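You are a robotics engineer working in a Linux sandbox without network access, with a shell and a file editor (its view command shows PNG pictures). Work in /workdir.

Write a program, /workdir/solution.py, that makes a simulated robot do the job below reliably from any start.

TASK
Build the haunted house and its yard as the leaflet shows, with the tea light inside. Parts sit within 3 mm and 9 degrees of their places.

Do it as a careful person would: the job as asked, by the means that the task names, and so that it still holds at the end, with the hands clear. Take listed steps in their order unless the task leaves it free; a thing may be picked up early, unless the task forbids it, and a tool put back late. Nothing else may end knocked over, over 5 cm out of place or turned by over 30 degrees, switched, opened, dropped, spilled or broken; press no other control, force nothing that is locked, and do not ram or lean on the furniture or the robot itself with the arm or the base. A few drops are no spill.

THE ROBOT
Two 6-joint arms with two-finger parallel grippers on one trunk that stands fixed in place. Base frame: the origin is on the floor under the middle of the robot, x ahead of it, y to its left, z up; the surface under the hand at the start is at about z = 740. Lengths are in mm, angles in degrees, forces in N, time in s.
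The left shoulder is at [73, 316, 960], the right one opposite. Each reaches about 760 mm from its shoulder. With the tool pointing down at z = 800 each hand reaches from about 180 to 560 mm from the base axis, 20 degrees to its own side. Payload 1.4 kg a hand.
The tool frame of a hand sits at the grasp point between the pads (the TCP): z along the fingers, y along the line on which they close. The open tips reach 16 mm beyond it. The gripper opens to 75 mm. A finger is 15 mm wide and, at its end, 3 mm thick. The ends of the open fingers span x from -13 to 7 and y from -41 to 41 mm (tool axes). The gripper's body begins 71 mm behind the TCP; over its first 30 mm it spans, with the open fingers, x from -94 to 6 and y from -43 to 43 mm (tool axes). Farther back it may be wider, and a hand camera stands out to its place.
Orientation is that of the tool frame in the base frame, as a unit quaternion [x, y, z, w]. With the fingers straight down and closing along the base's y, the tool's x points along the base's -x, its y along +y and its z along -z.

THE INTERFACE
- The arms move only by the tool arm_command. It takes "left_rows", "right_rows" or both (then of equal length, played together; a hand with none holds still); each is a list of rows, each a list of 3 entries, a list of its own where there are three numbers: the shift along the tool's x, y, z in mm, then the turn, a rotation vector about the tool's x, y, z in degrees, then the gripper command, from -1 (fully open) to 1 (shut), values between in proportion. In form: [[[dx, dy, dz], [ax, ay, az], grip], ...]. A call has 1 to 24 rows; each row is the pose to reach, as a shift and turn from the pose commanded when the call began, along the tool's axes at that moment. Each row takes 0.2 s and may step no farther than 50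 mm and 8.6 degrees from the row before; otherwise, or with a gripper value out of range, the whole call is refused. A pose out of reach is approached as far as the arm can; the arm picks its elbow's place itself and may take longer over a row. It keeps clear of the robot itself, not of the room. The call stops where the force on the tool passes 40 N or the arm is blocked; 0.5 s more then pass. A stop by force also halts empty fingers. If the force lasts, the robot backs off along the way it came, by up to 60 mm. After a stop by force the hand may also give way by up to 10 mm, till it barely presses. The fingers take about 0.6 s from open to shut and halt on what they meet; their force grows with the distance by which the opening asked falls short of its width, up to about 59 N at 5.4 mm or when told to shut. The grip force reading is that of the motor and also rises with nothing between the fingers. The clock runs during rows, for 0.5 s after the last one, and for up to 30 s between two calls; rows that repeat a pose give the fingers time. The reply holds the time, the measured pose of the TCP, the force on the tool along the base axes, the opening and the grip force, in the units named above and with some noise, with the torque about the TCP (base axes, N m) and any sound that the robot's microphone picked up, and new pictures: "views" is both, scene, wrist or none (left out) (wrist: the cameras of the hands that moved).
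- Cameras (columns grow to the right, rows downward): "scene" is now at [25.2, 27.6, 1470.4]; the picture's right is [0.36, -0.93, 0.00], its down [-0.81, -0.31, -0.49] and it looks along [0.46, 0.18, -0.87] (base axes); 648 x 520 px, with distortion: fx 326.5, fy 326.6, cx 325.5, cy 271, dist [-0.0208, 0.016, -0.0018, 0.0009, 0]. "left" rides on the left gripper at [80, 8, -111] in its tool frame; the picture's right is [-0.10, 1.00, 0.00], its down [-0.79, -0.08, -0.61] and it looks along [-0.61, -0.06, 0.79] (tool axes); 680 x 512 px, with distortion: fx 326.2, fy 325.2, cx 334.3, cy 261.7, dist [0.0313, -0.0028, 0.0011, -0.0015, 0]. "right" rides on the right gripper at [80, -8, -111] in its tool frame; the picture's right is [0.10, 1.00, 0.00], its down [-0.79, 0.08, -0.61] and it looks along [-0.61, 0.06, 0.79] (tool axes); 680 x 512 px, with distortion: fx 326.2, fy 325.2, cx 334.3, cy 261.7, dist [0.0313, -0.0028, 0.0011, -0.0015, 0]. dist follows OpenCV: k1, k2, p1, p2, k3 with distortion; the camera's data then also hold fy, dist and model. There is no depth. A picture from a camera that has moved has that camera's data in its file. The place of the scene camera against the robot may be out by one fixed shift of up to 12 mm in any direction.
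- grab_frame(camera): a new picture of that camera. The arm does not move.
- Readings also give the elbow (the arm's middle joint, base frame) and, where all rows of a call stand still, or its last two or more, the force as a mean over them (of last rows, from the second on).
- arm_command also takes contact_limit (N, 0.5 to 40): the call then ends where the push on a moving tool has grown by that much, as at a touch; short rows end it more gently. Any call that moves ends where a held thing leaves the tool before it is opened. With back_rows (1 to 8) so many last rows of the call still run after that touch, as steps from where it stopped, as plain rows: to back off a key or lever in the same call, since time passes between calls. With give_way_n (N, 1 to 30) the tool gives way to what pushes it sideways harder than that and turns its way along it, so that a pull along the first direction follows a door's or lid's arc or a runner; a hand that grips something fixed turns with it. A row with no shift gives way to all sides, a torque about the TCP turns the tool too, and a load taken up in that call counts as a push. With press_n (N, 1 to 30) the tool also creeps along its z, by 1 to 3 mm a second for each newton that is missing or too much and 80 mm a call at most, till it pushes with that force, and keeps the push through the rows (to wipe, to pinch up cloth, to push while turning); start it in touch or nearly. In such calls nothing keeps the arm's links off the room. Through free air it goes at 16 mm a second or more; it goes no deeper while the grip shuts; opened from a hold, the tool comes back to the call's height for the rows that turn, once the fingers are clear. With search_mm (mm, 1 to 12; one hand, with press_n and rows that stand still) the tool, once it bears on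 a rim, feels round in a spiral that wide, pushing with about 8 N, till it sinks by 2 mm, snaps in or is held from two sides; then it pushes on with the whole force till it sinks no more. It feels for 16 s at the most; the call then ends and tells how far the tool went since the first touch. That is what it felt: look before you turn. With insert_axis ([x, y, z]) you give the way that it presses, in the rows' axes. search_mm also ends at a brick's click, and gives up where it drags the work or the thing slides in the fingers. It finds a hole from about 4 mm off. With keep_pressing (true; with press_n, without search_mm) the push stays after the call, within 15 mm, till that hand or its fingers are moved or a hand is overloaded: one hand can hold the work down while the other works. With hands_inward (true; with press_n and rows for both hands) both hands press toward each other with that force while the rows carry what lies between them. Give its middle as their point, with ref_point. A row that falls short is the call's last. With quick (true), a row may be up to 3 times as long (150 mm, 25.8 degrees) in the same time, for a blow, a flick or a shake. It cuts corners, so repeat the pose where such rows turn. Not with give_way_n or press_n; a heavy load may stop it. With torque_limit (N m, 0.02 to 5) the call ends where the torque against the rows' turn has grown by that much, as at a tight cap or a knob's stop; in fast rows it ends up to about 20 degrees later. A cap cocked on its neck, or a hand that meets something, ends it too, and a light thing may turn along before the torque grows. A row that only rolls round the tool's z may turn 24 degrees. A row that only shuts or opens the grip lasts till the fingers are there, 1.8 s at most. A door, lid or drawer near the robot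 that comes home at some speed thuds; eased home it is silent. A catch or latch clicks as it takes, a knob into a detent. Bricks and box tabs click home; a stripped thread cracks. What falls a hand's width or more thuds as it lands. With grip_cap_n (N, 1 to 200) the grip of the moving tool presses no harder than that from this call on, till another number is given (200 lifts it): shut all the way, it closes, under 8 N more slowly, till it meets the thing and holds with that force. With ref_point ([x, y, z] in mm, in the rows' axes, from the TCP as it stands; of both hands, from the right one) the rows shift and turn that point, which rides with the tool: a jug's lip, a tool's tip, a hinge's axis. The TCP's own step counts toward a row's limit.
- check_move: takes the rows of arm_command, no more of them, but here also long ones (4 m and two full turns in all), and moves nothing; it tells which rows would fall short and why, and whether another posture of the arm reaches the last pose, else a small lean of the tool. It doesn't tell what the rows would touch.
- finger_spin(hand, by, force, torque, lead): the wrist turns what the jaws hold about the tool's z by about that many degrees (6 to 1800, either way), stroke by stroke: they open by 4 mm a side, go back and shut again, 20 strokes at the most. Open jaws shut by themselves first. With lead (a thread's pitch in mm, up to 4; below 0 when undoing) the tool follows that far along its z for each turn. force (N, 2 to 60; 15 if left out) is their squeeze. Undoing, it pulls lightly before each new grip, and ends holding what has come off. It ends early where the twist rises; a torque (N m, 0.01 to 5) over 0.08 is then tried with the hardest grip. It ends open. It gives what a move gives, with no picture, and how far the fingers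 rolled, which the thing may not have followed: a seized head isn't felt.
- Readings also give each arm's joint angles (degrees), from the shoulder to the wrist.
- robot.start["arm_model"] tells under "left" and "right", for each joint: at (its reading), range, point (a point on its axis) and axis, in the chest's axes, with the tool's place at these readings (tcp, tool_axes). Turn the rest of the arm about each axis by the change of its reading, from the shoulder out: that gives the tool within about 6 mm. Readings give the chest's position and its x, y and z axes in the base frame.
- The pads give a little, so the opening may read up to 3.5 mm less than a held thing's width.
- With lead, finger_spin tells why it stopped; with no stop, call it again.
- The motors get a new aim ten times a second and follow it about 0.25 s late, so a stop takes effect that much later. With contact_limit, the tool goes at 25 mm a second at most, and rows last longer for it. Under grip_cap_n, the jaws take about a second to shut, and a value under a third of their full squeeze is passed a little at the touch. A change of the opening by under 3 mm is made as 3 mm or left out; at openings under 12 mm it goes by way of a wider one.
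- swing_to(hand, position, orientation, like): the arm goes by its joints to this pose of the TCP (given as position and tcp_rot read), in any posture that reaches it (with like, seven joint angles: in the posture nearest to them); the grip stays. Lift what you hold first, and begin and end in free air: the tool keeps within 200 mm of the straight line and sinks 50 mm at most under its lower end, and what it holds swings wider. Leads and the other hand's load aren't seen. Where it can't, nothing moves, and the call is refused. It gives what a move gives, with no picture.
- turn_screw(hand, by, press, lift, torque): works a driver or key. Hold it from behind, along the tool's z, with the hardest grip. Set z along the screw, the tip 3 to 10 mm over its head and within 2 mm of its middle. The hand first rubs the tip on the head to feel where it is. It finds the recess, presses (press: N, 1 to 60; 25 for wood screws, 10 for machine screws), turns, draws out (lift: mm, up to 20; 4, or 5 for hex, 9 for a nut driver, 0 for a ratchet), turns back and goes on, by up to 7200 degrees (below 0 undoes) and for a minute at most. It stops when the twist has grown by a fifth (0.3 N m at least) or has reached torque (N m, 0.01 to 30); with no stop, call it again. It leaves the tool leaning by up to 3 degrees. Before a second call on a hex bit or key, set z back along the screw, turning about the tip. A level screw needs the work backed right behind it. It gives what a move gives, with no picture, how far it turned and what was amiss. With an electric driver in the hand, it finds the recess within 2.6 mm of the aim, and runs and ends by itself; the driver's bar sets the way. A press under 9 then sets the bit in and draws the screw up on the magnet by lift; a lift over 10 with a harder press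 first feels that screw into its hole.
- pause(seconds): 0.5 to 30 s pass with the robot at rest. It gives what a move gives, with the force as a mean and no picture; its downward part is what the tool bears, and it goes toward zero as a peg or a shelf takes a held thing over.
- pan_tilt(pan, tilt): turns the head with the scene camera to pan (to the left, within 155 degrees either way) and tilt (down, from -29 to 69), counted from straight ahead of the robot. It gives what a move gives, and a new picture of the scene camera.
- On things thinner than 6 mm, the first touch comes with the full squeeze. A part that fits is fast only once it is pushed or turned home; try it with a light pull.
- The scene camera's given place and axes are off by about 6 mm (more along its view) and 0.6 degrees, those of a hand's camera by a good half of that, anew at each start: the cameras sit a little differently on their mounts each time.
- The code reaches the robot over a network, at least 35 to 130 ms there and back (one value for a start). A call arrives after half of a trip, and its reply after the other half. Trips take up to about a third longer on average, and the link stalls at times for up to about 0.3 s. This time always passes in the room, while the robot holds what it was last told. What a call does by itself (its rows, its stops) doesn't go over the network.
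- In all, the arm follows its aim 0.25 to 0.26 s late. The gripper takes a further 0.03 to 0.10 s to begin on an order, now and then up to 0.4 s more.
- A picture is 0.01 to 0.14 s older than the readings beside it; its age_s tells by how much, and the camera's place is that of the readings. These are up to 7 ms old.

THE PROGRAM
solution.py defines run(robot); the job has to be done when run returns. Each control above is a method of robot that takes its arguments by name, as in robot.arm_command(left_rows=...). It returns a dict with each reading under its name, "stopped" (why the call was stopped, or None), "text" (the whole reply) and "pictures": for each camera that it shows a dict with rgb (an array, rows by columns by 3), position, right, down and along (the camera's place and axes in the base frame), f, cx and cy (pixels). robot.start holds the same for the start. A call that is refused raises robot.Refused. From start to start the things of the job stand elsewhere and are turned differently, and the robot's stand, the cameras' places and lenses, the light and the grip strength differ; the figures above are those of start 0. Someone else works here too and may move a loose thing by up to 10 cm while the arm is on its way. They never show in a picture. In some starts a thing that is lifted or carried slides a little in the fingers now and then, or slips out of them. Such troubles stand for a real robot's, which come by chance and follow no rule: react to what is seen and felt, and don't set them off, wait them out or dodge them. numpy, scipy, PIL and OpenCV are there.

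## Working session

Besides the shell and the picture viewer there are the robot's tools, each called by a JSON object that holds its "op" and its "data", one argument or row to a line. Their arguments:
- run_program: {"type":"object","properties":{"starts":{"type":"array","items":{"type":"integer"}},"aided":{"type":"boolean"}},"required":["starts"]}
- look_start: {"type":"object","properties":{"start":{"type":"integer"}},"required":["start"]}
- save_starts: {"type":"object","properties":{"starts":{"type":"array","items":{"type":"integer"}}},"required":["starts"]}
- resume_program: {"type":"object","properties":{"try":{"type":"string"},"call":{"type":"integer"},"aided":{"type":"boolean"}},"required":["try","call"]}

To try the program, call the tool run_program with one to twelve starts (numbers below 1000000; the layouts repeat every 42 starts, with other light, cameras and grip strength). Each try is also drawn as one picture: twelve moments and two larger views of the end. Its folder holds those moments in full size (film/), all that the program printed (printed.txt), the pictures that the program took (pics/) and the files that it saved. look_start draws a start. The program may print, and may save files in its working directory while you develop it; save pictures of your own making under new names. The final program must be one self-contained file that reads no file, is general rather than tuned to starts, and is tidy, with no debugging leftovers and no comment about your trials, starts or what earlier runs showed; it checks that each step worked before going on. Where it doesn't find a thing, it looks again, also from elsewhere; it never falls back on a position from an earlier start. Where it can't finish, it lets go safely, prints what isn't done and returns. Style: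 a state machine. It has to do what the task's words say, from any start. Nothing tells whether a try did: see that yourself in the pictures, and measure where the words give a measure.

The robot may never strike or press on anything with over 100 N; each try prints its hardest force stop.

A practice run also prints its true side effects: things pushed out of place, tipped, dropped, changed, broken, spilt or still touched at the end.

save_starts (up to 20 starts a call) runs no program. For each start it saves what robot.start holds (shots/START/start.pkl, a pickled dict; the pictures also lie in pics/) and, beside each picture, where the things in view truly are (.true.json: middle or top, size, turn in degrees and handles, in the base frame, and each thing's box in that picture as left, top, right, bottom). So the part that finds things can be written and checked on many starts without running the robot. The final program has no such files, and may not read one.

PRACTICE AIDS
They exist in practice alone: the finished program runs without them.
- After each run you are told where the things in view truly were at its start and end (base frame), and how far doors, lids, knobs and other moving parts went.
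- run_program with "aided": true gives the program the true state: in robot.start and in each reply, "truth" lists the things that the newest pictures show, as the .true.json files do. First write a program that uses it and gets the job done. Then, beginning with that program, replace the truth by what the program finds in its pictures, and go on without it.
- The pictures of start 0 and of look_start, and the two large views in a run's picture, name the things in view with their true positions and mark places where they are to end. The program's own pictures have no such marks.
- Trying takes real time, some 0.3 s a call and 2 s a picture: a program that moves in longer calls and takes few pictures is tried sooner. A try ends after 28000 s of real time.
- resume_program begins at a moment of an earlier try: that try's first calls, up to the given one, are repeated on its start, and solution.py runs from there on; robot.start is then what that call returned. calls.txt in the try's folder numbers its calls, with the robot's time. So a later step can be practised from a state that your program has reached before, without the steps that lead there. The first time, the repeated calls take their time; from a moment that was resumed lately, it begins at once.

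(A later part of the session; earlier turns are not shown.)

{"op": "run_program", "data": {
  "starts": [522,544,527,512,504,510,515,519,529,535,538,541]
}}

```text
start 522: the program ran to its end; ended at 1692 s after 1185 calls; force stops 0; side effects: none; picture: runs/037_start522/film.png
truly, at the start (base frame, mm): yard base middle [465.0, 15.0, 746.0], turned 10.0 degrees; side wall middle [430.0, 353.0, 783.0], turned -90.0 degrees; side wall middle [430.0, 217.0, 783.0], turned -90.0 degrees; window gable middle [590.0, 217.0, 805.0], turned -90.0 degrees; door gable middle [590.0, 353.0, 805.0], turned -90.0 degrees; chimney ridge middle [365.0, 340.0, 775.0], turned -90.0 degrees; bat cutout middle [365.0, 205.0, 765.0], turned -90.0 degrees; forked tree middle [505.0, 345.0, 800.0], turned -90.0 degrees; tall tree middle [505.0, 225.0, 805.0], turned -90.0 degrees; gravestone cutout middle [521.0, -161.0, 768.0], turned -89.0 degrees; gravestone cutout middle [523.0, -296.0, 768.0], turned -89.0 degrees; ghost cutout middle [522.0, -231.0, 777.0], turned -89.0 degrees; yard pumpkin middle [524.0, -364.0, 770.0], turned -89.0 degrees; picket fence middle [592.0, -205.0, 767.0], turned -89.0 degrees; picket fence middle [594.0, -325.0, 767.0], turned -89.0 degrees; roof board middle [422.0, -192.0, 763.0], turned -89.0 degrees
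truly, at the end (base frame, mm): yard base middle [409.0, 16.0, 746.0], turned 10.0 degrees; side wall middle [306.0, 44.0, 754.0], turned 101.0 degrees; side wall middle [429.0, 61.0, 754.0], turned 99.0 degrees; window gable middle [589.0, 218.0, 805.0], turned -90.0 degrees; door gable middle [378.0, 10.0, 808.0], turned 9.0 degrees; chimney ridge middle [364.0, 339.0, 775.0], turned -90.0 degrees; bat cutout middle [364.0, 205.0, 765.0], turned -90.0 degrees; forked tree middle [333.0, -50.0, 800.0], turned -170.0 degrees; tall tree middle [504.0, 225.0, 805.0], turned -90.0 degrees; gravestone cutout middle [460.0, 6.0, 768.0], turned 10.0 degrees; gravestone cutout middle [503.0, 13.0, 768.0], turned 10.0 degrees; ghost cutout middle [494.0, -245.0, 777.0], turned -84.0 degrees; yard pumpkin middle [441.0, -38.0, 770.0], turned 10.0 degrees; picket fence middle [562.0, -213.0, 767.0], turned -84.0 degrees; picket fence middle [574.0, -332.0, 767.0], turned -84.0 degrees; roof board middle [391.0, -215.0, 763.0], turned -84.0 degrees
325 pick: the left rack is not where it was
341 pick: the left rack is not where it was
359 pick: the left rack is not where it was
371 pick: the left rack is not where it was
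383 pick: the left rack is not where it was
396 pick: the left rack is not where it was
413 pick: the hand is held up at the window gable
421 pick: the hand is held up at the window gable
665 fit: the door gable does not go in
680 check: the door gable does not sit in its place
896 fit: the door gable does not go in
907 check: the door gable does not sit in its place
1119 fit: the door gable does not go in
1261 fit: the forked tree does not go in
1385 fit: the forked tree does not go in
1448 pick: the base is not where it was
1471 pick: the base is not where it was
1488 pick: the base is not where it was
1506 pick: the base is not where it was
1524 pick: the base is not where it was
1542 pick: the base is not where it was
1692 Not done: window gable, ridge, bat, left roof board, right roof board, forked tree, tall tree, ghost, left fence, right fence

start 544: the program ran to its end; ended at 977 s after 622 calls; force stops 0; side effects: none; picture: runs/037_start544/film.png
truly, at the start (base frame, mm): yard base middle [443.0, 22.0, 746.0], turned -91.0 degrees; side wall middle [377.0, 356.0, 783.0], turned -89.0 degrees; side wall middle [380.0, 220.0, 783.0], turned -89.0 degrees; window gable middle [540.0, 223.0, 805.0], turned -89.0 degrees; door gable middle [537.0, 359.0, 805.0], turned -89.0 degrees; chimney ridge middle [312.0, 341.0, 775.0], turned -89.0 degrees; bat cutout middle [315.0, 207.0, 765.0], turned -89.0 degrees; forked tree middle [452.0, 350.0, 800.0], turned -89.0 degrees; tall tree middle [454.0, 230.0, 805.0], turned -89.0 degrees; gravestone cutout middle [465.0, -170.0, 768.0], turned -90.0 degrees; gravestone cutout middle [466.0, -305.0, 768.0], turned -90.0 degrees; ghost cutout middle [466.0, -240.0, 777.0], turned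 -90.0 degrees; yard pumpkin middle [466.0, -373.0, 770.0], turned -90.0 degrees; picket fence middle [536.0, -215.0, 767.0], turned -90.0 degrees; picket fence middle [536.0, -335.0, 767.0], turned -90.0 degrees; roof board middle [345.0, -176.0, 763.0], turned -56.0 degrees
truly, at the end (base frame, mm): yard base middle [442.0, 20.0, 746.0], turned -91.0 degrees; side wall middle [486.0, 96.0, 783.0], turned -1.0 degrees; side wall middle [484.0, 12.0, 783.0], turned -1.0 degrees; window gable middle [527.0, 53.0, 806.0], turned -91.0 degrees; door gable middle [443.0, 55.0, 806.0], turned -91.0 degrees; chimney ridge middle [475.0, 54.0, 875.0], turned -1.0 degrees; bat cutout middle [423.0, 56.0, 880.0], turned -91.0 degrees; forked tree middle [495.0, -55.0, 800.0], turned -91.0 degrees; tall tree middle [495.0, -55.0, 813.0], turned -1.0 degrees; gravestone cutout middle [423.0, -28.0, 768.0], turned -91.0 degrees; gravestone cutout middle [422.0, -71.0, 768.0], turned -91.0 degrees; ghost cutout middle [392.0, 106.0, 777.0], turned -91.0 degrees; yard pumpkin middle [384.0, -1.0, 770.0], turned -91.0 degrees; picket fence middle [348.0, 92.0, 768.0], turned -91.0 degrees; picket fence middle [345.0, -48.0, 768.0], turned -91.0 degrees; roof board middle [484.0, 14.0, 848.0], turned -91.0 degrees
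977 The haunted house and its yard are built.

start 527: the program ran to its end; ended at 968 s after 606 calls; force stops 0; side effects: none; picture: runs/037_start527/film.png
truly, at the start (base frame, mm): yard base middle [303.0, 15.0, 746.0], turned 94.0 degrees; side wall middle [280.0, 353.0, 783.0], turned -90.0 degrees; side wall middle [280.0, 217.0, 783.0], turned -90.0 degrees; window gable middle [440.0, 217.0, 805.0], turned -90.0 degrees; door gable middle [440.0, 353.0, 805.0], turned -90.0 degrees; chimney ridge middle [215.0, 340.0, 775.0], turned -90.0 degrees; bat cutout middle [215.0, 205.0, 765.0], turned -90.0 degrees; forked tree middle [355.0, 345.0, 800.0], turned -90.0 degrees; tall tree middle [355.0, 225.0, 805.0], turned -90.0 degrees; gravestone cutout middle [375.0, -156.0, 768.0], turned -90.0 degrees; gravestone cutout middle [376.0, -291.0, 768.0], turned -90.0 degrees; ghost cutout middle [375.0, -226.0, 777.0], turned -90.0 degrees; yard pumpkin middle [376.0, -359.0, 770.0], turned -90.0 degrees; picket fence middle [445.0, -201.0, 767.0], turned -90.0 degrees; picket fence middle [446.0, -321.0, 767.0], turned -90.0 degrees; roof board middle [265.0, -135.0, 763.0], turned 141.0 degrees
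truly, at the end (base frame, mm): yard base middle [303.0, 15.0, 746.0], turned 94.0 degrees; side wall middle [266.0, -65.0, 783.0], turned -175.0 degrees; side wall middle [260.0, 19.0, 783.0], turned -175.0 degrees; window gable middle [221.0, -27.0, 806.0], turned 94.0 degrees; door gable middle [305.0, -20.0, 806.0], turned 94.0 degrees; chimney ridge middle [273.0, -22.0, 875.0], turned -175.0 degrees; bat cutout middle [325.0, -18.0, 880.0], turned 95.0 degrees; forked tree middle [242.0, 85.0, 800.0], turned 94.0 degrees; tall tree middle [242.0, 85.0, 813.0], turned -175.0 degrees; gravestone cutout middle [317.0, 64.0, 768.0], turned -85.0 degrees; gravestone cutout middle [314.0, 108.0, 768.0], turned -85.0 degrees; ghost cutout middle [361.0, -66.0, 777.0], turned 94.0 degrees; yard pumpkin middle [359.0, 41.0, 770.0], turned 94.0 degrees; picket fence middle [404.0, -48.0, 768.0], turned 94.0 degrees; picket fence middle [393.0, 92.0, 768.0], turned 94.0 degrees; roof board middle [260.0, 17.0, 848.0], turned 95.0 degrees
968 The haunted house and its yard are built.

start 512: the program ran to its end; ended at 991 s after 609 calls; force stops 0; side effects: none; picture: runs/037_start512/film.png
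truly, at the start (base frame, mm): yard base middle [475.0, 10.0, 746.0], turned -90.0 degrees; side wall middle [393.0, 349.0, 783.0], turned -90.0 degrees; side wall middle [393.0, 213.0, 783.0], turned -90.0 degrees; window gable middle [553.0, 213.0, 805.0], turned -90.0 degrees; door gable middle [553.0, 349.0, 805.0], turned -90.0 degrees; chimney ridge middle [328.0, 336.0, 775.0], turned -90.0 degrees; bat cutout middle [328.0, 201.0, 765.0], turned -90.0 degrees; forked tree middle [468.0, 341.0, 800.0], turned -90.0 degrees; tall tree middle [468.0, 221.0, 805.0], turned -90.0 degrees; gravestone cutout middle [465.0, -160.0, 768.0], turned -90.0 degrees; gravestone cutout middle [465.0, -295.0, 768.0], turned -90.0 degrees; ghost cutout middle [465.0, -230.0, 777.0], turned -90.0 degrees; yard pumpkin middle [465.0, -363.0, 770.0], turned -90.0 degrees; picket fence middle [535.0, -205.0, 767.0], turned -90.0 degrees; picket fence middle [535.0, -325.0, 767.0], turned -90.0 degrees; roof board middle [387.0, -138.0, 763.0], turned -83.0 degrees
truly, at the end (base frame, mm): yard base middle [474.0, 11.0, 746.0], turned -90.0 degrees; side wall middle [515.0, 88.0, 783.0], turned 0.0 degrees; side wall middle [516.0, 4.0, 783.0], turned 0.0 degrees; window gable middle [558.0, 46.0, 806.0], turned -90.0 degrees; door gable middle [474.0, 46.0, 806.0], turned -90.0 degrees; chimney ridge middle [506.0, 46.0, 875.0], turned 0.0 degrees; bat cutout middle [454.0, 46.0, 880.0], turned -92.0 degrees; forked tree middle [529.0, -63.0, 800.0], turned -90.0 degrees; tall tree middle [529.0, -62.0, 813.0], turned 1.0 degrees; gravestone cutout middle [456.0, -37.0, 768.0], turned -90.0 degrees; gravestone cutout middle [456.0, -81.0, 768.0], turned -90.0 degrees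; ghost cutout middle [421.0, 96.0, 777.0], turned -90.0 degrees; yard pumpkin middle [416.0, -12.0, 770.0], turned -90.0 degrees; picket fence middle [377.0, 80.0, 768.0], turned -90.0 degrees; picket fence middle [378.0, -60.0, 768.0], turned -90.0 degrees; roof board middle [515.0, 6.0, 848.0], turned -90.0 degrees
991 The haunted house and its yard are built.

start 504: the program ran to its end; ended at 944 s after 594 calls; force stops 0; side effects: none; picture: runs/037_start504/film.png
truly, at the start (base frame, mm): yard base middle [504.0, 149.0, 746.0], turned -89.0 degrees; side wall middle [386.0, 512.0, 783.0], turned -90.0 degrees; side wall middle [385.0, 376.0, 783.0], turned -90.0 degrees; window gable middle [545.0, 375.0, 805.0], turned -90.0 degrees; door gable middle [546.0, 511.0, 805.0], turned -90.0 degrees; chimney ridge middle [321.0, 499.0, 775.0], turned -90.0 degrees; bat cutout middle [320.0, 364.0, 765.0], turned -90.0 degrees; forked tree middle [461.0, 503.0, 800.0], turned -90.0 degrees; tall tree middle [460.0, 383.0, 805.0], turned -90.0 degrees; gravestone cutout middle [465.0, -10.0, 768.0], turned -90.0 degrees; gravestone cutout middle [465.0, -145.0, 768.0], turned -90.0 degrees; ghost cutout middle [465.0, -80.0, 777.0], turned -90.0 degrees; yard pumpkin middle [465.0, -213.0, 770.0], turned -90.0 degrees; picket fence middle [535.0, -55.0, 767.0], turned -90.0 degrees; picket fence middle [535.0, -175.0, 767.0], turned -90.0 degrees; roof board middle [310.0, -12.0, 763.0], turned 175.0 degrees
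truly, at the end (base frame, mm): yard base middle [390.0, 170.0, 746.0], turned -97.0 degrees; side wall middle [441.0, 241.0, 783.0], turned 173.0 degrees; side wall middle [431.0, 158.0, 783.0], turned -7.0 degrees; window gable middle [478.0, 195.0, 806.0], turned -97.0 degrees; door gable middle [394.0, 205.0, 806.0], turned -97.0 degrees; chimney ridge middle [427.0, 201.0, 875.0], turned -7.0 degrees; bat cutout middle [374.0, 207.0, 880.0], turned -97.0 degrees; forked tree middle [436.0, 90.0, 800.0], turned -97.0 degrees; tall tree middle [436.0, 90.0, 813.0], turned -6.0 degrees; gravestone cutout middle [367.0, 124.0, 768.0], turned -96.0 degrees; gravestone cutout middle [362.0, 80.0, 768.0], turned -97.0 degrees; ghost cutout middle [348.0, 260.0, 777.0], turned -97.0 degrees; yard pumpkin middle [330.0, 154.0, 770.0], turned -97.0 degrees; picket fence middle [303.0, 250.0, 768.0], turned -97.0 degrees; picket fence middle [287.0, 111.0, 768.0], turned -96.0 degrees; roof board middle [432.0, 160.0, 848.0], turned -97.0 degrees
944 The haunted house and its yard are built.

start 510: the program ran to its end; ended at 1203 s after 747 calls; force stops 0; side effects: none; picture: runs/037_start510/film.png
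truly, at the start (base frame, mm): yard base middle [425.0, 60.0, 746.0], turned -90.0 degrees; side wall middle [319.0, 405.0, 783.0], turned -86.0 degrees; side wall middle [328.0, 269.0, 783.0], turned -86.0 degrees; window gable middle [488.0, 280.0, 805.0], turned -86.0 degrees; door gable middle [478.0, 416.0, 805.0], turned -86.0 degrees; chimney ridge middle [255.0, 386.0, 775.0], turned -86.0 degrees; bat cutout middle [264.0, 252.0, 765.0], turned -86.0 degrees; forked tree middle [394.0, 402.0, 800.0], turned -86.0 degrees; tall tree middle [403.0, 282.0, 805.0], turned -86.0 degrees; gravestone cutout middle [415.0, -110.0, 768.0], turned -90.0 degrees; gravestone cutout middle [415.0, -245.0, 768.0], turned -90.0 degrees; ghost cutout middle [415.0, -180.0, 777.0], turned -90.0 degrees; yard pumpkin middle [415.0, -313.0, 770.0], turned -90.0 degrees; picket fence middle [485.0, -155.0, 767.0], turned -90.0 degrees; picket fence middle [485.0, -275.0, 767.0], turned -90.0 degrees; roof board middle [353.0, -87.0, 763.0], turned -169.0 degrees
truly, at the end (base frame, mm): yard base middle [423.0, 59.0, 746.0], turned -90.0 degrees; side wall middle [465.0, 136.0, 783.0], turned 0.0 degrees; side wall middle [465.0, 52.0, 783.0], turned 0.0 degrees; window gable middle [507.0, 94.0, 806.0], turned -90.0 degrees; door gable middle [423.0, 94.0, 806.0], turned -90.0 degrees; chimney ridge middle [455.0, 94.0, 875.0], turned 0.0 degrees; bat cutout middle [403.0, 94.0, 880.0], turned -90.0 degrees; forked tree middle [478.0, -16.0, 800.0], turned -90.0 degrees; tall tree middle [478.0, -16.0, 813.0], turned 0.0 degrees; gravestone cutout middle [405.0, 10.0, 768.0], turned -90.0 degrees; gravestone cutout middle [405.0, -34.0, 768.0], turned -90.0 degrees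; ghost cutout middle [371.0, 143.0, 777.0], turned -90.0 degrees; yard pumpkin middle [365.0, 36.0, 770.0], turned -90.0 degrees; picket fence middle [327.0, 128.0, 768.0], turned -90.0 degrees; picket fence middle [327.0, -12.0, 768.0], turned -90.0 degrees; roof board middle [464.0, 53.0, 848.0], turned -90.0 degrees
448 fit: the door gable does not go in
464 check: the door gable does not sit in its place
1203 The haunted house and its yard are built.

start 515: the program ran to its end; ended at 1072 s after 677 calls; force stops 0; side effects: none; picture: runs/037_start515/film.png
truly, at the start (base frame, mm): yard base middle [500.0, 45.0, 746.0], turned 10.0 degrees; side wall middle [430.0, 403.0, 783.0], turned -90.0 degrees; side wall middle [430.0, 267.0, 783.0], turned -90.0 degrees; window gable middle [590.0, 267.0, 805.0], turned -90.0 degrees; door gable middle [590.0, 403.0, 805.0], turned -90.0 degrees; chimney ridge middle [365.0, 389.0, 775.0], turned -90.0 degrees; bat cutout middle [365.0, 255.0, 765.0], turned -90.0 degrees; forked tree middle [505.0, 395.0, 800.0], turned -90.0 degrees; tall tree middle [505.0, 275.0, 805.0], turned -90.0 degrees; gravestone cutout middle [499.0, -127.0, 768.0], turned -90.0 degrees; gravestone cutout middle [499.0, -262.0, 768.0], turned -90.0 degrees; ghost cutout middle [499.0, -197.0, 777.0], turned -90.0 degrees; yard pumpkin middle [498.0, -330.0, 770.0], turned -90.0 degrees; picket fence middle [569.0, -173.0, 767.0], turned -90.0 degrees; picket fence middle [568.0, -293.0, 767.0], turned -90.0 degrees; roof board middle [396.0, -122.0, 763.0], turned 61.0 degrees
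truly, at the end (base frame, mm): yard base middle [387.0, 48.0, 746.0], turned 18.0 degrees; side wall middle [301.0, 64.0, 783.0], turned 108.0 degrees; side wall middle [381.0, 90.0, 783.0], turned 108.0 degrees; window gable middle [328.0, 117.0, 806.0], turned 18.0 degrees; door gable middle [354.0, 37.0, 806.0], turned 18.0 degrees; chimney ridge middle [344.0, 68.0, 875.0], turned 108.0 degrees; bat cutout middle [360.0, 18.0, 880.0], turned 18.0 degrees; forked tree middle [440.0, 124.0, 800.0], turned 18.0 degrees; tall tree middle [441.0, 124.0, 813.0], turned 108.0 degrees; gravestone cutout middle [438.0, 46.0, 768.0], turned 18.0 degrees; gravestone cutout middle [480.0, 60.0, 768.0], turned 18.0 degrees; ghost cutout middle [323.0, -28.0, 777.0], turned 18.0 degrees; yard pumpkin middle [427.0, 0.0, 770.0], turned 18.0 degrees; picket fence middle [351.0, -65.0, 768.0], turned 18.0 degrees; picket fence middle [484.0, -21.0, 768.0], turned 18.0 degrees; roof board middle [379.0, 90.0, 848.0], turned 18.0 degrees
1072 The haunted house and its yard are built.

start 519: the program ran to its end; ended at 1006 s after 632 calls; force stops 0; side effects: none; picture: runs/037_start519/film.png
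truly, at the start (base frame, mm): yard base middle [389.0, 51.0, 746.0], turned -88.0 degrees; side wall middle [382.0, 417.0, 783.0], turned -93.0 degrees; side wall middle [375.0, 281.0, 783.0], turned -93.0 degrees; window gable middle [535.0, 273.0, 805.0], turned -93.0 degrees; door gable middle [542.0, 409.0, 805.0], turned -93.0 degrees; chimney ridge middle [316.0, 407.0, 775.0], turned -93.0 degrees; bat cutout middle [310.0, 273.0, 765.0], turned -93.0 degrees; forked tree middle [456.0, 405.0, 800.0], turned -93.0 degrees; tall tree middle [450.0, 286.0, 805.0], turned -93.0 degrees; gravestone cutout middle [463.0, -115.0, 768.0], turned -90.0 degrees; gravestone cutout middle [463.0, -250.0, 768.0], turned -90.0 degrees; ghost cutout middle [463.0, -185.0, 777.0], turned -90.0 degrees; yard pumpkin middle [463.0, -318.0, 770.0], turned -90.0 degrees; picket fence middle [533.0, -160.0, 767.0], turned -90.0 degrees; picket fence middle [533.0, -280.0, 767.0], turned -90.0 degrees; roof board middle [377.0, -90.0, 763.0], turned -165.0 degrees
truly, at the end (base frame, mm): yard base middle [387.0, 52.0, 746.0], turned -88.0 degrees; side wall middle [426.0, 130.0, 783.0], turned 2.0 degrees; side wall middle [430.0, 47.0, 783.0], turned 2.0 degrees; window gable middle [470.0, 90.0, 806.0], turned -88.0 degrees; door gable middle [386.0, 87.0, 806.0], turned -88.0 degrees; chimney ridge middle [418.0, 88.0, 875.0], turned 2.0 degrees; bat cutout middle [366.0, 86.0, 880.0], turned -88.0 degrees; forked tree middle [445.0, -20.0, 800.0], turned -88.0 degrees; tall tree middle [445.0, -20.0, 813.0], turned 2.0 degrees; gravestone cutout middle [371.0, 3.0, 768.0], turned -88.0 degrees; gravestone cutout middle [373.0, -41.0, 768.0], turned -88.0 degrees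; ghost cutout middle [332.0, 135.0, 777.0], turned -88.0 degrees; yard pumpkin middle [330.0, 28.0, 770.0], turned -88.0 degrees; picket fence middle [289.0, 118.0, 768.0], turned -88.0 degrees; picket fence middle [294.0, -22.0, 768.0], turned -88.0 degrees; roof board middle [429.0, 48.0, 848.0], turned -88.0 degrees
1006 The haunted house and its yard are built.

start 529: the program ran to its end; ended at 1076 s after 649 calls; force stops 0; side effects: none; picture: runs/037_start529/film.png
truly, at the start (base frame, mm): yard base middle [383.0, -49.0, 746.0], turned -5.0 degrees; side wall middle [331.0, 296.0, 783.0], turned -89.0 degrees; side wall middle [333.0, 160.0, 783.0], turned -89.0 degrees; window gable middle [493.0, 163.0, 805.0], turned -89.0 degrees; door gable middle [491.0, 299.0, 805.0], turned -89.0 degrees; chimney ridge middle [266.0, 281.0, 775.0], turned -89.0 degrees; bat cutout middle [268.0, 147.0, 765.0], turned -89.0 degrees; forked tree middle [406.0, 289.0, 800.0], turned -89.0 degrees; tall tree middle [408.0, 169.0, 805.0], turned -89.0 degrees; gravestone cutout middle [418.0, -215.0, 768.0], turned -92.0 degrees; gravestone cutout middle [412.0, -350.0, 768.0], turned -92.0 degrees; ghost cutout middle [415.0, -285.0, 777.0], turned -92.0 degrees; yard pumpkin middle [410.0, -418.0, 770.0], turned -92.0 degrees; picket fence middle [486.0, -263.0, 767.0], turned -92.0 degrees; picket fence middle [481.0, -383.0, 767.0], turned -92.0 degrees; roof board middle [266.0, -210.0, 763.0], turned -56.0 degrees
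truly, at the end (base frame, mm): yard base middle [410.0, -54.0, 746.0], turned 3.0 degrees; side wall middle [331.0, -17.0, 783.0], turned 93.0 degrees; side wall middle [415.0, -12.0, 783.0], turned 93.0 degrees; window gable middle [371.0, 27.0, 806.0], turned 3.0 degrees; door gable middle [376.0, -56.0, 806.0], turned 3.0 degrees; chimney ridge middle [374.0, -24.0, 875.0], turned 94.0 degrees; bat cutout middle [377.0, -76.0, 880.0], turned 0.0 degrees; forked tree middle [481.0, 4.0, 800.0], turned 3.0 degrees; tall tree middle [481.0, 4.0, 813.0], turned -87.0 degrees; gravestone cutout middle [459.0, -70.0, 768.0], turned -177.0 degrees; gravestone cutout middle [503.0, -68.0, 768.0], turned 3.0 degrees; ghost cutout middle [328.0, -111.0, 777.0], turned 3.0 degrees; yard pumpkin middle [436.0, -111.0, 770.0], turned 3.0 degrees; picket fence middle [346.0, -154.0, 768.0], turned 3.0 degrees; picket fence middle [486.0, -146.0, 768.0], turned 3.0 degrees; roof board middle [414.0, -12.0, 848.0], turned 3.0 degrees
1076 The haunted house and its yard are built.

start 535: the program ran to its end; ended at 1064 s after 641 calls; force stops 0; side effects: none; picture: runs/037_start535/film.png
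truly, at the start (base frame, mm): yard base middle [539.0, -42.0, 746.0], turned 4.0 degrees; side wall middle [404.0, 310.0, 783.0], turned -88.0 degrees; side wall middle [410.0, 174.0, 783.0], turned -88.0 degrees; window gable middle [569.0, 181.0, 805.0], turned -88.0 degrees; door gable middle [564.0, 317.0, 805.0], turned -88.0 degrees; chimney ridge middle [339.0, 293.0, 775.0], turned -88.0 degrees; bat cutout middle [345.0, 159.0, 765.0], turned -88.0 degrees; forked tree middle [479.0, 305.0, 800.0], turned -88.0 degrees; tall tree middle [484.0, 185.0, 805.0], turned -88.0 degrees; gravestone cutout middle [515.0, -210.0, 768.0], turned -90.0 degrees; gravestone cutout middle [515.0, -345.0, 768.0], turned -90.0 degrees; ghost cutout middle [515.0, -280.0, 777.0], turned -90.0 degrees; yard pumpkin middle [515.0, -413.0, 770.0], turned -90.0 degrees; picket fence middle [585.0, -255.0, 767.0], turned -90.0 degrees; picket fence middle [585.0, -375.0, 767.0], turned -90.0 degrees; roof board middle [421.0, -200.0, 763.0], turned -50.0 degrees
truly, at the end (base frame, mm): yard base middle [395.0, -41.0, 746.0], turned 14.0 degrees; side wall middle [310.0, -19.0, 783.0], turned 104.0 degrees; side wall middle [391.0, 1.0, 783.0], turned 104.0 degrees; window gable middle [340.0, 32.0, 806.0], turned 14.0 degrees; door gable middle [361.0, -50.0, 806.0], turned 14.0 degrees; chimney ridge middle [353.0, -18.0, 875.0], turned 104.0 degrees; bat cutout middle [366.0, -69.0, 880.0], turned 14.0 degrees; forked tree middle [453.0, 30.0, 800.0], turned 14.0 degrees; tall tree middle [453.0, 30.0, 813.0], turned 104.0 degrees; gravestone cutout middle [446.0, -47.0, 768.0], turned 14.0 degrees; gravestone cutout middle [489.0, -36.0, 768.0], turned 14.0 degrees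; ghost cutout middle [325.0, -112.0, 777.0], turned 14.0 degrees; yard pumpkin middle [431.0, -92.0, 770.0], turned 14.0 degrees; picket fence middle [351.0, -151.0, 768.0], turned 14.0 degrees; picket fence middle [486.0, -117.0, 768.0], turned 14.0 degrees; roof board middle [390.0, 1.0, 848.0], turned 14.0 degrees
1064 The haunted house and its yard are built.

start 538: the program ran to its end; ended at 965 s after 634 calls; force stops 0; side effects: none; picture: runs/037_start538/film.png
truly, at the start (base frame, mm): yard base middle [471.0, 51.0, 746.0], turned -92.0 degrees; side wall middle [382.0, 400.0, 783.0], turned -86.0 degrees; side wall middle [391.0, 264.0, 783.0], turned -86.0 degrees; window gable middle [551.0, 275.0, 805.0], turned -86.0 degrees; door gable middle [542.0, 411.0, 805.0], turned -86.0 degrees; chimney ridge middle [318.0, 382.0, 775.0], turned -86.0 degrees; bat cutout middle [327.0, 248.0, 765.0], turned -86.0 degrees; forked tree middle [457.0, 397.0, 800.0], turned -86.0 degrees; tall tree middle [466.0, 277.0, 805.0], turned -86.0 degrees; gravestone cutout middle [442.0, -108.0, 768.0], turned -90.0 degrees; gravestone cutout middle [442.0, -243.0, 768.0], turned -90.0 degrees; ghost cutout middle [442.0, -178.0, 777.0], turned -90.0 degrees; yard pumpkin middle [442.0, -311.0, 770.0], turned -90.0 degrees; picket fence middle [512.0, -153.0, 767.0], turned -90.0 degrees; picket fence middle [512.0, -273.0, 767.0], turned -90.0 degrees; roof board middle [342.0, -138.0, 763.0], turned -90.0 degrees
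truly, at the end (base frame, mm): yard base middle [462.0, 51.0, 746.0], turned -92.0 degrees; side wall middle [506.0, 127.0, 783.0], turned -2.0 degrees; side wall middle [504.0, 43.0, 783.0], turned -2.0 degrees; window gable middle [547.0, 84.0, 806.0], turned -92.0 degrees; door gable middle [463.0, 86.0, 806.0], turned -92.0 degrees; chimney ridge middle [495.0, 85.0, 875.0], turned -2.0 degrees; bat cutout middle [443.0, 87.0, 880.0], turned -92.0 degrees; forked tree middle [515.0, -25.0, 800.0], turned -92.0 degrees; tall tree middle [515.0, -25.0, 813.0], turned -1.0 degrees; gravestone cutout middle [443.0, 3.0, 768.0], turned -92.0 degrees; gravestone cutout middle [441.0, -41.0, 768.0], turned -92.0 degrees; ghost cutout middle [412.0, 137.0, 777.0], turned -92.0 degrees; yard pumpkin middle [403.0, 30.0, 770.0], turned -92.0 degrees; picket fence middle [368.0, 123.0, 768.0], turned -92.0 degrees; picket fence middle [364.0, -17.0, 768.0], turned -92.0 degrees; roof board middle [503.0, 44.0, 848.0], turned -92.0 degrees
965 The haunted house and its yard are built.

start 541: the program ran to its end; ended at 929 s after 580 calls; force stops 0; side effects: none; picture: runs/037_start541/film.png
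truly, at the start (base frame, mm): yard base middle [491.0, 167.0, 746.0], turned -87.0 degrees; side wall middle [388.0, 502.0, 783.0], turned -89.0 degrees; side wall middle [390.0, 366.0, 783.0], turned -89.0 degrees; window gable middle [550.0, 369.0, 805.0], turned -89.0 degrees; door gable middle [548.0, 505.0, 805.0], turned -89.0 degrees; chimney ridge middle [323.0, 488.0, 775.0], turned -89.0 degrees; bat cutout middle [325.0, 353.0, 765.0], turned -89.0 degrees; forked tree middle [463.0, 495.0, 800.0], turned -89.0 degrees; tall tree middle [465.0, 376.0, 805.0], turned -89.0 degrees; gravestone cutout middle [462.0, -17.0, 768.0], turned -93.0 degrees; gravestone cutout middle [455.0, -152.0, 768.0], turned -93.0 degrees; ghost cutout middle [459.0, -87.0, 777.0], turned -93.0 degrees; yard pumpkin middle [452.0, -220.0, 770.0], turned -93.0 degrees; picket fence middle [530.0, -66.0, 767.0], turned -93.0 degrees; picket fence middle [524.0, -185.0, 767.0], turned -93.0 degrees; roof board middle [330.0, -20.0, 763.0], turned 79.0 degrees
truly, at the end (base frame, mm): yard base middle [434.0, 170.0, 746.0], turned -95.0 degrees; side wall middle [482.0, 243.0, 783.0], turned -5.0 degrees; side wall middle [476.0, 159.0, 783.0], turned -5.0 degrees; window gable middle [521.0, 198.0, 806.0], turned -95.0 degrees; door gable middle [437.0, 205.0, 806.0], turned -95.0 degrees; chimney ridge middle [470.0, 202.0, 875.0], turned -5.0 degrees; bat cutout middle [417.0, 207.0, 880.0], turned -93.0 degrees; forked tree middle [483.0, 92.0, 800.0], turned -95.0 degrees; tall tree middle [483.0, 92.0, 813.0], turned -4.0 degrees; gravestone cutout middle [412.0, 123.0, 768.0], turned -95.0 degrees; gravestone cutout middle [409.0, 79.0, 768.0], turned -95.0 degrees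; ghost cutout middle [389.0, 259.0, 777.0], turned -95.0 degrees; yard pumpkin middle [374.0, 153.0, 770.0], turned -95.0 degrees; picket fence middle [344.0, 247.0, 768.0], turned -95.0 degrees; picket fence middle [333.0, 108.0, 768.0], turned -95.0 degrees; roof board middle [476.0, 161.0, 848.0], turned -95.0 degrees
929 The haunted house and its yard are built.
```

```bash
cd /workdir/dev; grep -n "PRINT" /workdir/runs/037_start522/log.txt | head -12; grep -E "^ *(3[0-9][0-9]|4[0-2][0-9])\.[0-9] " /workdir/runs/037_start522/log.txt | grep -v "  at \|(s \|(l \|(r " | cut -c1-170 | head -120
```

```text
630: 324.9 #168 PRINT pick: the left rack is not where it was
669: 341.2 #174 PRINT pick: the left rack is not where it was
708: 358.6 #181 PRINT pick: the left rack is not where it was
746: 370.6 #186 PRINT pick: the left rack is not where it was
784: 382.7 #191 PRINT pick: the left rack is not where it was
822: 395.6 #196 PRINT pick: the left rack is not where it was
871: 413.4 #204 PRINT pick: the hand is held up at the window gable
904: 421.4 #210 PRINT pick: the hand is held up at the window gable
1688: 664.8 #461 PRINT fit: the door gable does not go in
1724: 679.9 #472 PRINT check: the door gable does not sit in its place
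2212: 896.0 #618 PRINT fit: the door gable does not go in
2243: 906.9 #627 PRINT check: the door gable does not sit in its place
 302.6 #147     r travel<post_watcher rows 13 lag [0.2 1.2 -1.4] w 47.3 F [-3.1 -0.3 1.4] 
 302.6 #148       r base: ok sh 0.81 am 557 su 1 d [-0.2 0.1 -0.7 -0.1 0.0 0.0]
 302.6 #148       r right wall: ok sh 0.91 am 155 su 1 d [0.6 -0.5 -0.3 -0.2 -0.2 -0.1]
 302.6 #149       l base: ok sh 0.74 am 637 su 7 d [1.1 0.2 -0.2 0.1 0.1 -0.2]
 302.6 #149       l right wall: ok sh 0.89 am 152 su 1 d [-0.2 0.1 -0.2 0.1 0.3 -0.1]
 304.5 #150     l slide<hover rows 2 lag [2.2 2.2 -1.4] w 3.1 F [-4.8 5.3 1.3] state [0.0 1.6 9.5 -15.7 -0.3 -0.4] edge [0.0 1.5 1.2]
 305.5 #151     l slide<settle rows 2 lag [2.7 0.0 4.5] w 3.1 F [-4.0 2.8 -0.6] state [-2.0 -1.5 11.2 -16.0 0.1 -0.4] edge [-1.9 -1.6 2.9]
 306.4 #152     l slide<settle rows 2 lag [-0.0 1.2 2.6] w 3.1 F [3.1 -2.9 -0.5] state [0.2 -1.3 11.1 -15.9 -0.0 -0.0] edge [0.2 -1.4 2.8]
 307.8 #153     l slide<land rows 4 lag [0.2 1.8 -5.7] w 3.1 F [0.7 -1.3 3.0] state [0.4 -1.3 7.6 -16.0 -0.1 -0.1] edge [0.4 -1.4 -0.6]
 307.8 #155       r base: ok sh 0.88 am 598 su 1 d [-0.0 0.1 -0.2 0.0 0.1 0.2]
 307.8 #155       l base: ok sh 0.86 am 706 su 0 d [-0.6 0.5 -0.0 0.1 0.1 -0.3]
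 307.8 #155       r right wall: ok sh 0.91 am 142 su 1 d [0.5 -0.4 0.2 -0.1 -0.3 -0.2]
 307.8 #155       l right wall: ok sh 0.77 am 134 su 1 d [-0.4 0.2 -0.1 0.1 0.3 0.0]
 307.8 #155   GLANCE land right wall aim [0.0 -2.0] read [0.3 -1.5 -0.5] seen [-0.1 -2.0 -0.4] state [-0.1 -1.9 7.9 -16.2 0.0 -0.2]
 311.1 #156     l follow<hook rows 10 lag [-9.7 4.1 -11.5] w 3.1 F [1.9 -1.9 3.1] state [-0.2 1.8 6.3 -16.0 0.4 -0.2] edge [-0.2 1.7 -2.0]
 311.1 #158       r base: ok sh 0.88 am 589 su 0 d [-0.1 0.1 -0.1 0.0 0.0 0.0]
 311.1 #158       l base: ok sh 0.86 am 716 su 1 d [-1.3 -0.5 -0.2 -0.1 0.3 -0.3]
 311.1 #158       r right wall: ok sh 0.92 am 139 su 1 d [0.3 -0.7 0.1 -0.3 -0.2 -0.3]
 311.1 #158       l right wall: ok sh 0.72 am 125 su 1 d [-0.2 0.2 -0.1 0.0 0.2 0.1]
 311.1 #158   GLANCE hook right wall aim [0.0 -2.0] read [-0.4 1.6 -1.9] seen [0.2 0.1 -1.4] state [0.2 0.2 6.9 -16.5 0.2 -0.1]
 314.8 #159     l follow<right rows 12 lag [-3.0 0.3 -7.2] w 3.1 F [-3.4 3.5 3.1] state [-0.1 1.9 -0.6 -0.0 -0.1 -0.2] edge [-0.1 1.9 -8.3]
 314.8 #161       r base: ok sh 0.89 am 586 su 0 d [-0.0 0.0 -0.1 0.0 0.0 -0.0]
 314.8 #161       l base: ok sh 0.86 am 818 su 1 d [-1.4 0.1 -0.7 -0.0 0.4 -0.2]
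 314.8 #161       r right wall: ok sh 0.97 am 168 su 0 d [0.3 -0.5 -0.1 -0.3 -0.0 -0.2]
 314.8 #161       l right wall: ok sh 0.95 am 143 su 1 d [-0.2 0.3 0.0 0.2 0.1 0.1]
 314.8 #161   GLANCE press_home right wall aim [0.0 -2.0] read [-0.1 2.0 -8.2] seen [-0.1 0.5 -7.6] state [-0.1 0.5 0.2 -0.7 -0.0 -0.2]
 314.8 #161   INSERT right wall left slot manner 1 OK 12s
 314.8 #161 RELEASE right wall cpu 123
 316.6 #162     l relax<let_go rows 2 lag [0.1 0.7 -0.6] w 3.1 F [-4.7 4.1 0.9] 
 317.8 #163     l jaws<let_go rows 2 lag [-0.3 0.2 -0.8] w 13.1 F [-0.2 0.7 0.3] 
 320.1 #164     l slide<withdraw rows 8 lag [0.2 -1.8 5.1] w 13.1 F [-1.9 -0.1 -2.1] 
 320.1 #164 CHECK right wall cpu 123
 320.1 #165       r base: ok sh 0.90 am 591 su 0 d [-0.0 -0.1 -0.1 0.0 0.0 -0.0]
 320.1 #165       r right wall: ok sh 0.89 am 182 su 1 d [1.0 -0.6 -0.3 -0.0 -0.2 -0.1]
 320.1 #165     offset right wall [1.1 0.2]
 320.1 #165       r right wall: ok sh 0.89 am 182 su 0 d [0.1 -0.1 -0.1 0.0 -0.0 -0.2]
 320.1 #165 EXAMINE window gable cpu 124
 320.1 #166     strayed [] of ['left roof board', 'right roof board']
 320.1 #166 PLAN window gable cpu 124
 320.1 #166   hop window gable left grasp 40 cost 2.3 to place
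 320.1 #166 PICK window gable cpu 125
 324.9 #167     l travel<go rows 13 lag [-38.0 0.7 -17.8] w 21.1 F [-9.1 0.5 -2.6] 
 324.9 #168       l fingers: ok sh 0.66 am 60 su 0 d [0.0 0.0 0.0 0.0 -0.0 0.0]
 324.9 #168       l left rack: NO sh 0.07 am 39 su 0 d [-0.1 0.7 -0.1 0.1 0.0 -0.0]
 324.9 #168 PRINT pick: the left rack is not where it was
 324.9 #168 RECOVER window gable cpu 125
 324.9 #168 SURVEY window gable cpu 125
 330.1 #169     l travel<park rows 20 lag [-1.9 -1.5 1.0] w 21.1 F [2.9 1.5 3.4] 
 333.9 #170     r travel<park rows 16 lag [-1.9 0.9 2.6] w 47.3 F [0.0 0.9 -1.7] 
 333.9 #171       s base: ok sh 0.79 am 262 su 1 d [-0.4 0.4 -0.1 -0.0 -0.0 -0.0]
 333.9 #171       s right rack: ok sh 0.91 am 310 su 1 d [-0.0 0.4 0.3 0.0 -0.0 0.1]
 333.9 #171       s left rack: ok sh 0.90 am 441 su 1 d [-5.5 5.3 0.1 -0.0 0.0 -0.2]
 333.9 #171 CALIBRATE window gable cpu 126
 333.9 #171 EXAMINE window gable cpu 126
 333.9 #172     strayed [] of ['left roof board', 'right roof board']
 333.9 #172 PLAN window gable cpu 126
 333.9 #172   hop window gable left grasp 42 cost 3.3 to place
 333.9 #172 PICK window gable cpu 127
 341.2 #173     l travel<go rows 24 lag [-0.1 -0.5 10.2] w 21.1 F [0.4 -0.1 -1.4] 
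 341.2 #174       l fingers: ok sh 0.70 am 64 su 0 d [0.0 0.0 0.0 0.0 -0.0 0.0]
 341.2 #174       l left rack: NO sh 0.49 am 259 su 27 d [3.8 4.5 -0.7 0.4 -0.2 0.3]
 341.2 #174 PRINT pick: the left rack is not where it was
 341.2 #174 RECOVER window gable cpu 128
 341.2 #174 SURVEY window gable cpu 128
 348.9 #176     l travel<park rows 40 lag [0.0 0.0 0.0] w 21.1 F [-0.3 -0.9 4.0] 
 351.9 #177     l travel<park rows 12 lag [3.8 0.3 -0.2] w 21.1 F [0.3 0.6 1.1] 
 351.9 #178       s base: ok sh 0.79 am 262 su 0 d [-0.2 0.1 -0.0 -0.0 -0.0 -0.0]
 351.9 #178       s right rack: ok sh 0.91 am 310 su 0 d [-0.0 0.1 0.2 0.0 -0.0 0.0]
 351.9 #178       s left rack: ok sh 0.88 am 428 su 1 d [-4.9 4.7 0.0 -0.0 0.0 -0.0]
 351.9 #178 CALIBRATE window gable cpu 129
 351.9 #178 EXAMINE window gable cpu 129
 351.9 #179     strayed [] of ['left roof board', 'right roof board']
 351.9 #179 PLAN window gable cpu 129
 351.9 #179   hop window gable left grasp 8 cost 3.7 to place
 351.9 #179 PICK window gable cpu 130
 358.6 #180     l travel<go rows 20 lag [4.4 -3.8 3.2] w 21.1 F [-5.2 -0.9 -1.3] 
 358.6 #181       l fingers: ok sh 0.67 am 61 su 0 d [0.0 0.0 0.0 0.0 -0.0 0.0]
 358.6 #181       l left rack: NO sh 0.49 am 316 su 11 d [2.6 1.0 -1.0 0.1 -0.2 -0.1]
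 358.6 #181 PRINT pick: the left rack is not where it was
 358.6 #181 RECOVER window gable cpu 131
 358.6 #181 SURVEY window gable cpu 131
 363.9 #182     l travel<park rows 20 lag [1.1 1.9 0.9] w 21.1 F [1.1 1.1 1.8] 
 363.9 #183       s base: ok sh 0.79 am 264 su 0 d [-0.1 0.1 -0.0 -0.0 0.0 -0.0]
 363.9 #183       s right rack: ok sh 0.91 am 309 su 0 d [-0.0 0.1 0.1 0.0 -0.0 0.0]
 363.9 #183       s left rack: ok sh 0.87 am 429 su 41 d [-4.6 51.6 0.1 -0.0 0.0 0.0]
 363.9 #183 CALIBRATE window gable cpu 132
 363.9 #183 EXAMINE window gable cpu 132
 363.9 #184     strayed [] of ['left roof board', 'right roof board']
 363.9 #184 PLAN window gable cpu 132
 363.9 #184   hop window gable left grasp 40 cost 4.3 to place
 363.9 #184 PICK window gable cpu 133
 370.6 #185     l travel<go rows 20 lag [0.5 -1.2 9.2] w 21.1 F [-7.9 0.6 -4.0] 
 370.6 #186       l fingers: ok sh 0.70 am 64 su 0 d [0.0 0.0 0.0 0.0 -0.0 -0.0]
 370.6 #186       l left rack: NO sh 0.49 am 363 su 10 d [2.5 1.3 0.5 -0.0 -0.2 -0.1]
 370.6 #186 PRINT pick: the left rack is not where it was
 370.6 #186 RECOVER window gable cpu 133
 370.6 #186 SURVEY window gable cpu 133
 375.9 #187     l travel<park rows 20 lag [-0.0 2.1 1.5] w 21.1 F [2.3 1.7 2.7] 
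 375.9 #188       s base: ok sh 0.79 am 265 su 0 d [-0.0 0.0 -0.0 -0.0 0.0 -0.0]
 375.9 #188       s right rack: ok sh 0.91 am 309 su 0 d [-0.0 0.0 0.1 0.0 -0.0 0.0]
 375.9 #188       s left rack: ok sh 0.87 am 426 su 1 d [-4.8 4.9 0.0 -0.0 0.0 0.0]
 375.9 #188 CALIBRATE window gable cpu 134
 375.9 #188 EXAMINE window gable cpu 134
 375.9 #189     strayed [] of ['left roof board', 'right roof board']
 375.9 #189 PLAN window gable cpu 134
 375.9 #189   hop window gable left grasp 6 cost 5.3 to place
 375.9 #189 PICK window gable cpu 136
 382.7 #190     l travel<go rows 20 lag [2.6 -3.5 6.5] w 21.1 F [-3.8 -1.2 -2.4] 
 382.7 #191       l fingers: ok sh 0.64 am 58 su 0 d [0.0 0.0 -0.0 0.0 -0.0 0.0]
 382.7 #191       l left rack: NO sh 0.48 am 309 su 3 d [1.2 0.7 -0.2 0.0 -0.1 0.2]
 382.7 #191 PRINT pick: the left rack is not where it was
 382.7 #191 RECOVER window gable cpu 136
 382.7 #191 SURVEY window gable cpu 136
 387.9 #192     l travel<park rows 20 lag [0.1 2.1 0.4] w 21.1 F [2.7 1.4 1.9] 
 387.9 #193       s base: ok sh 0.79 am 265 su 0 d [-0.0 0.0 -0.0 -0.0 0.0 -0.0]
 387.9 #193       s right rack: ok sh 0.91 am 309 su 0 d [-0.0 0.0 0.1 0.0 -0.0 0.0]
 387.9 #193       s left rack: ok sh 0.87 am 426 su 1 d [-4.8 4.7 0.0 -0.0 0.0 0.0]
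 387.9 #193 CALIBRATE window gable cpu 137
 387.9 #193 EXAMINE window gable cpu 137
 387.9 #194     strayed [] of ['left roof board', 'right roof board']
```

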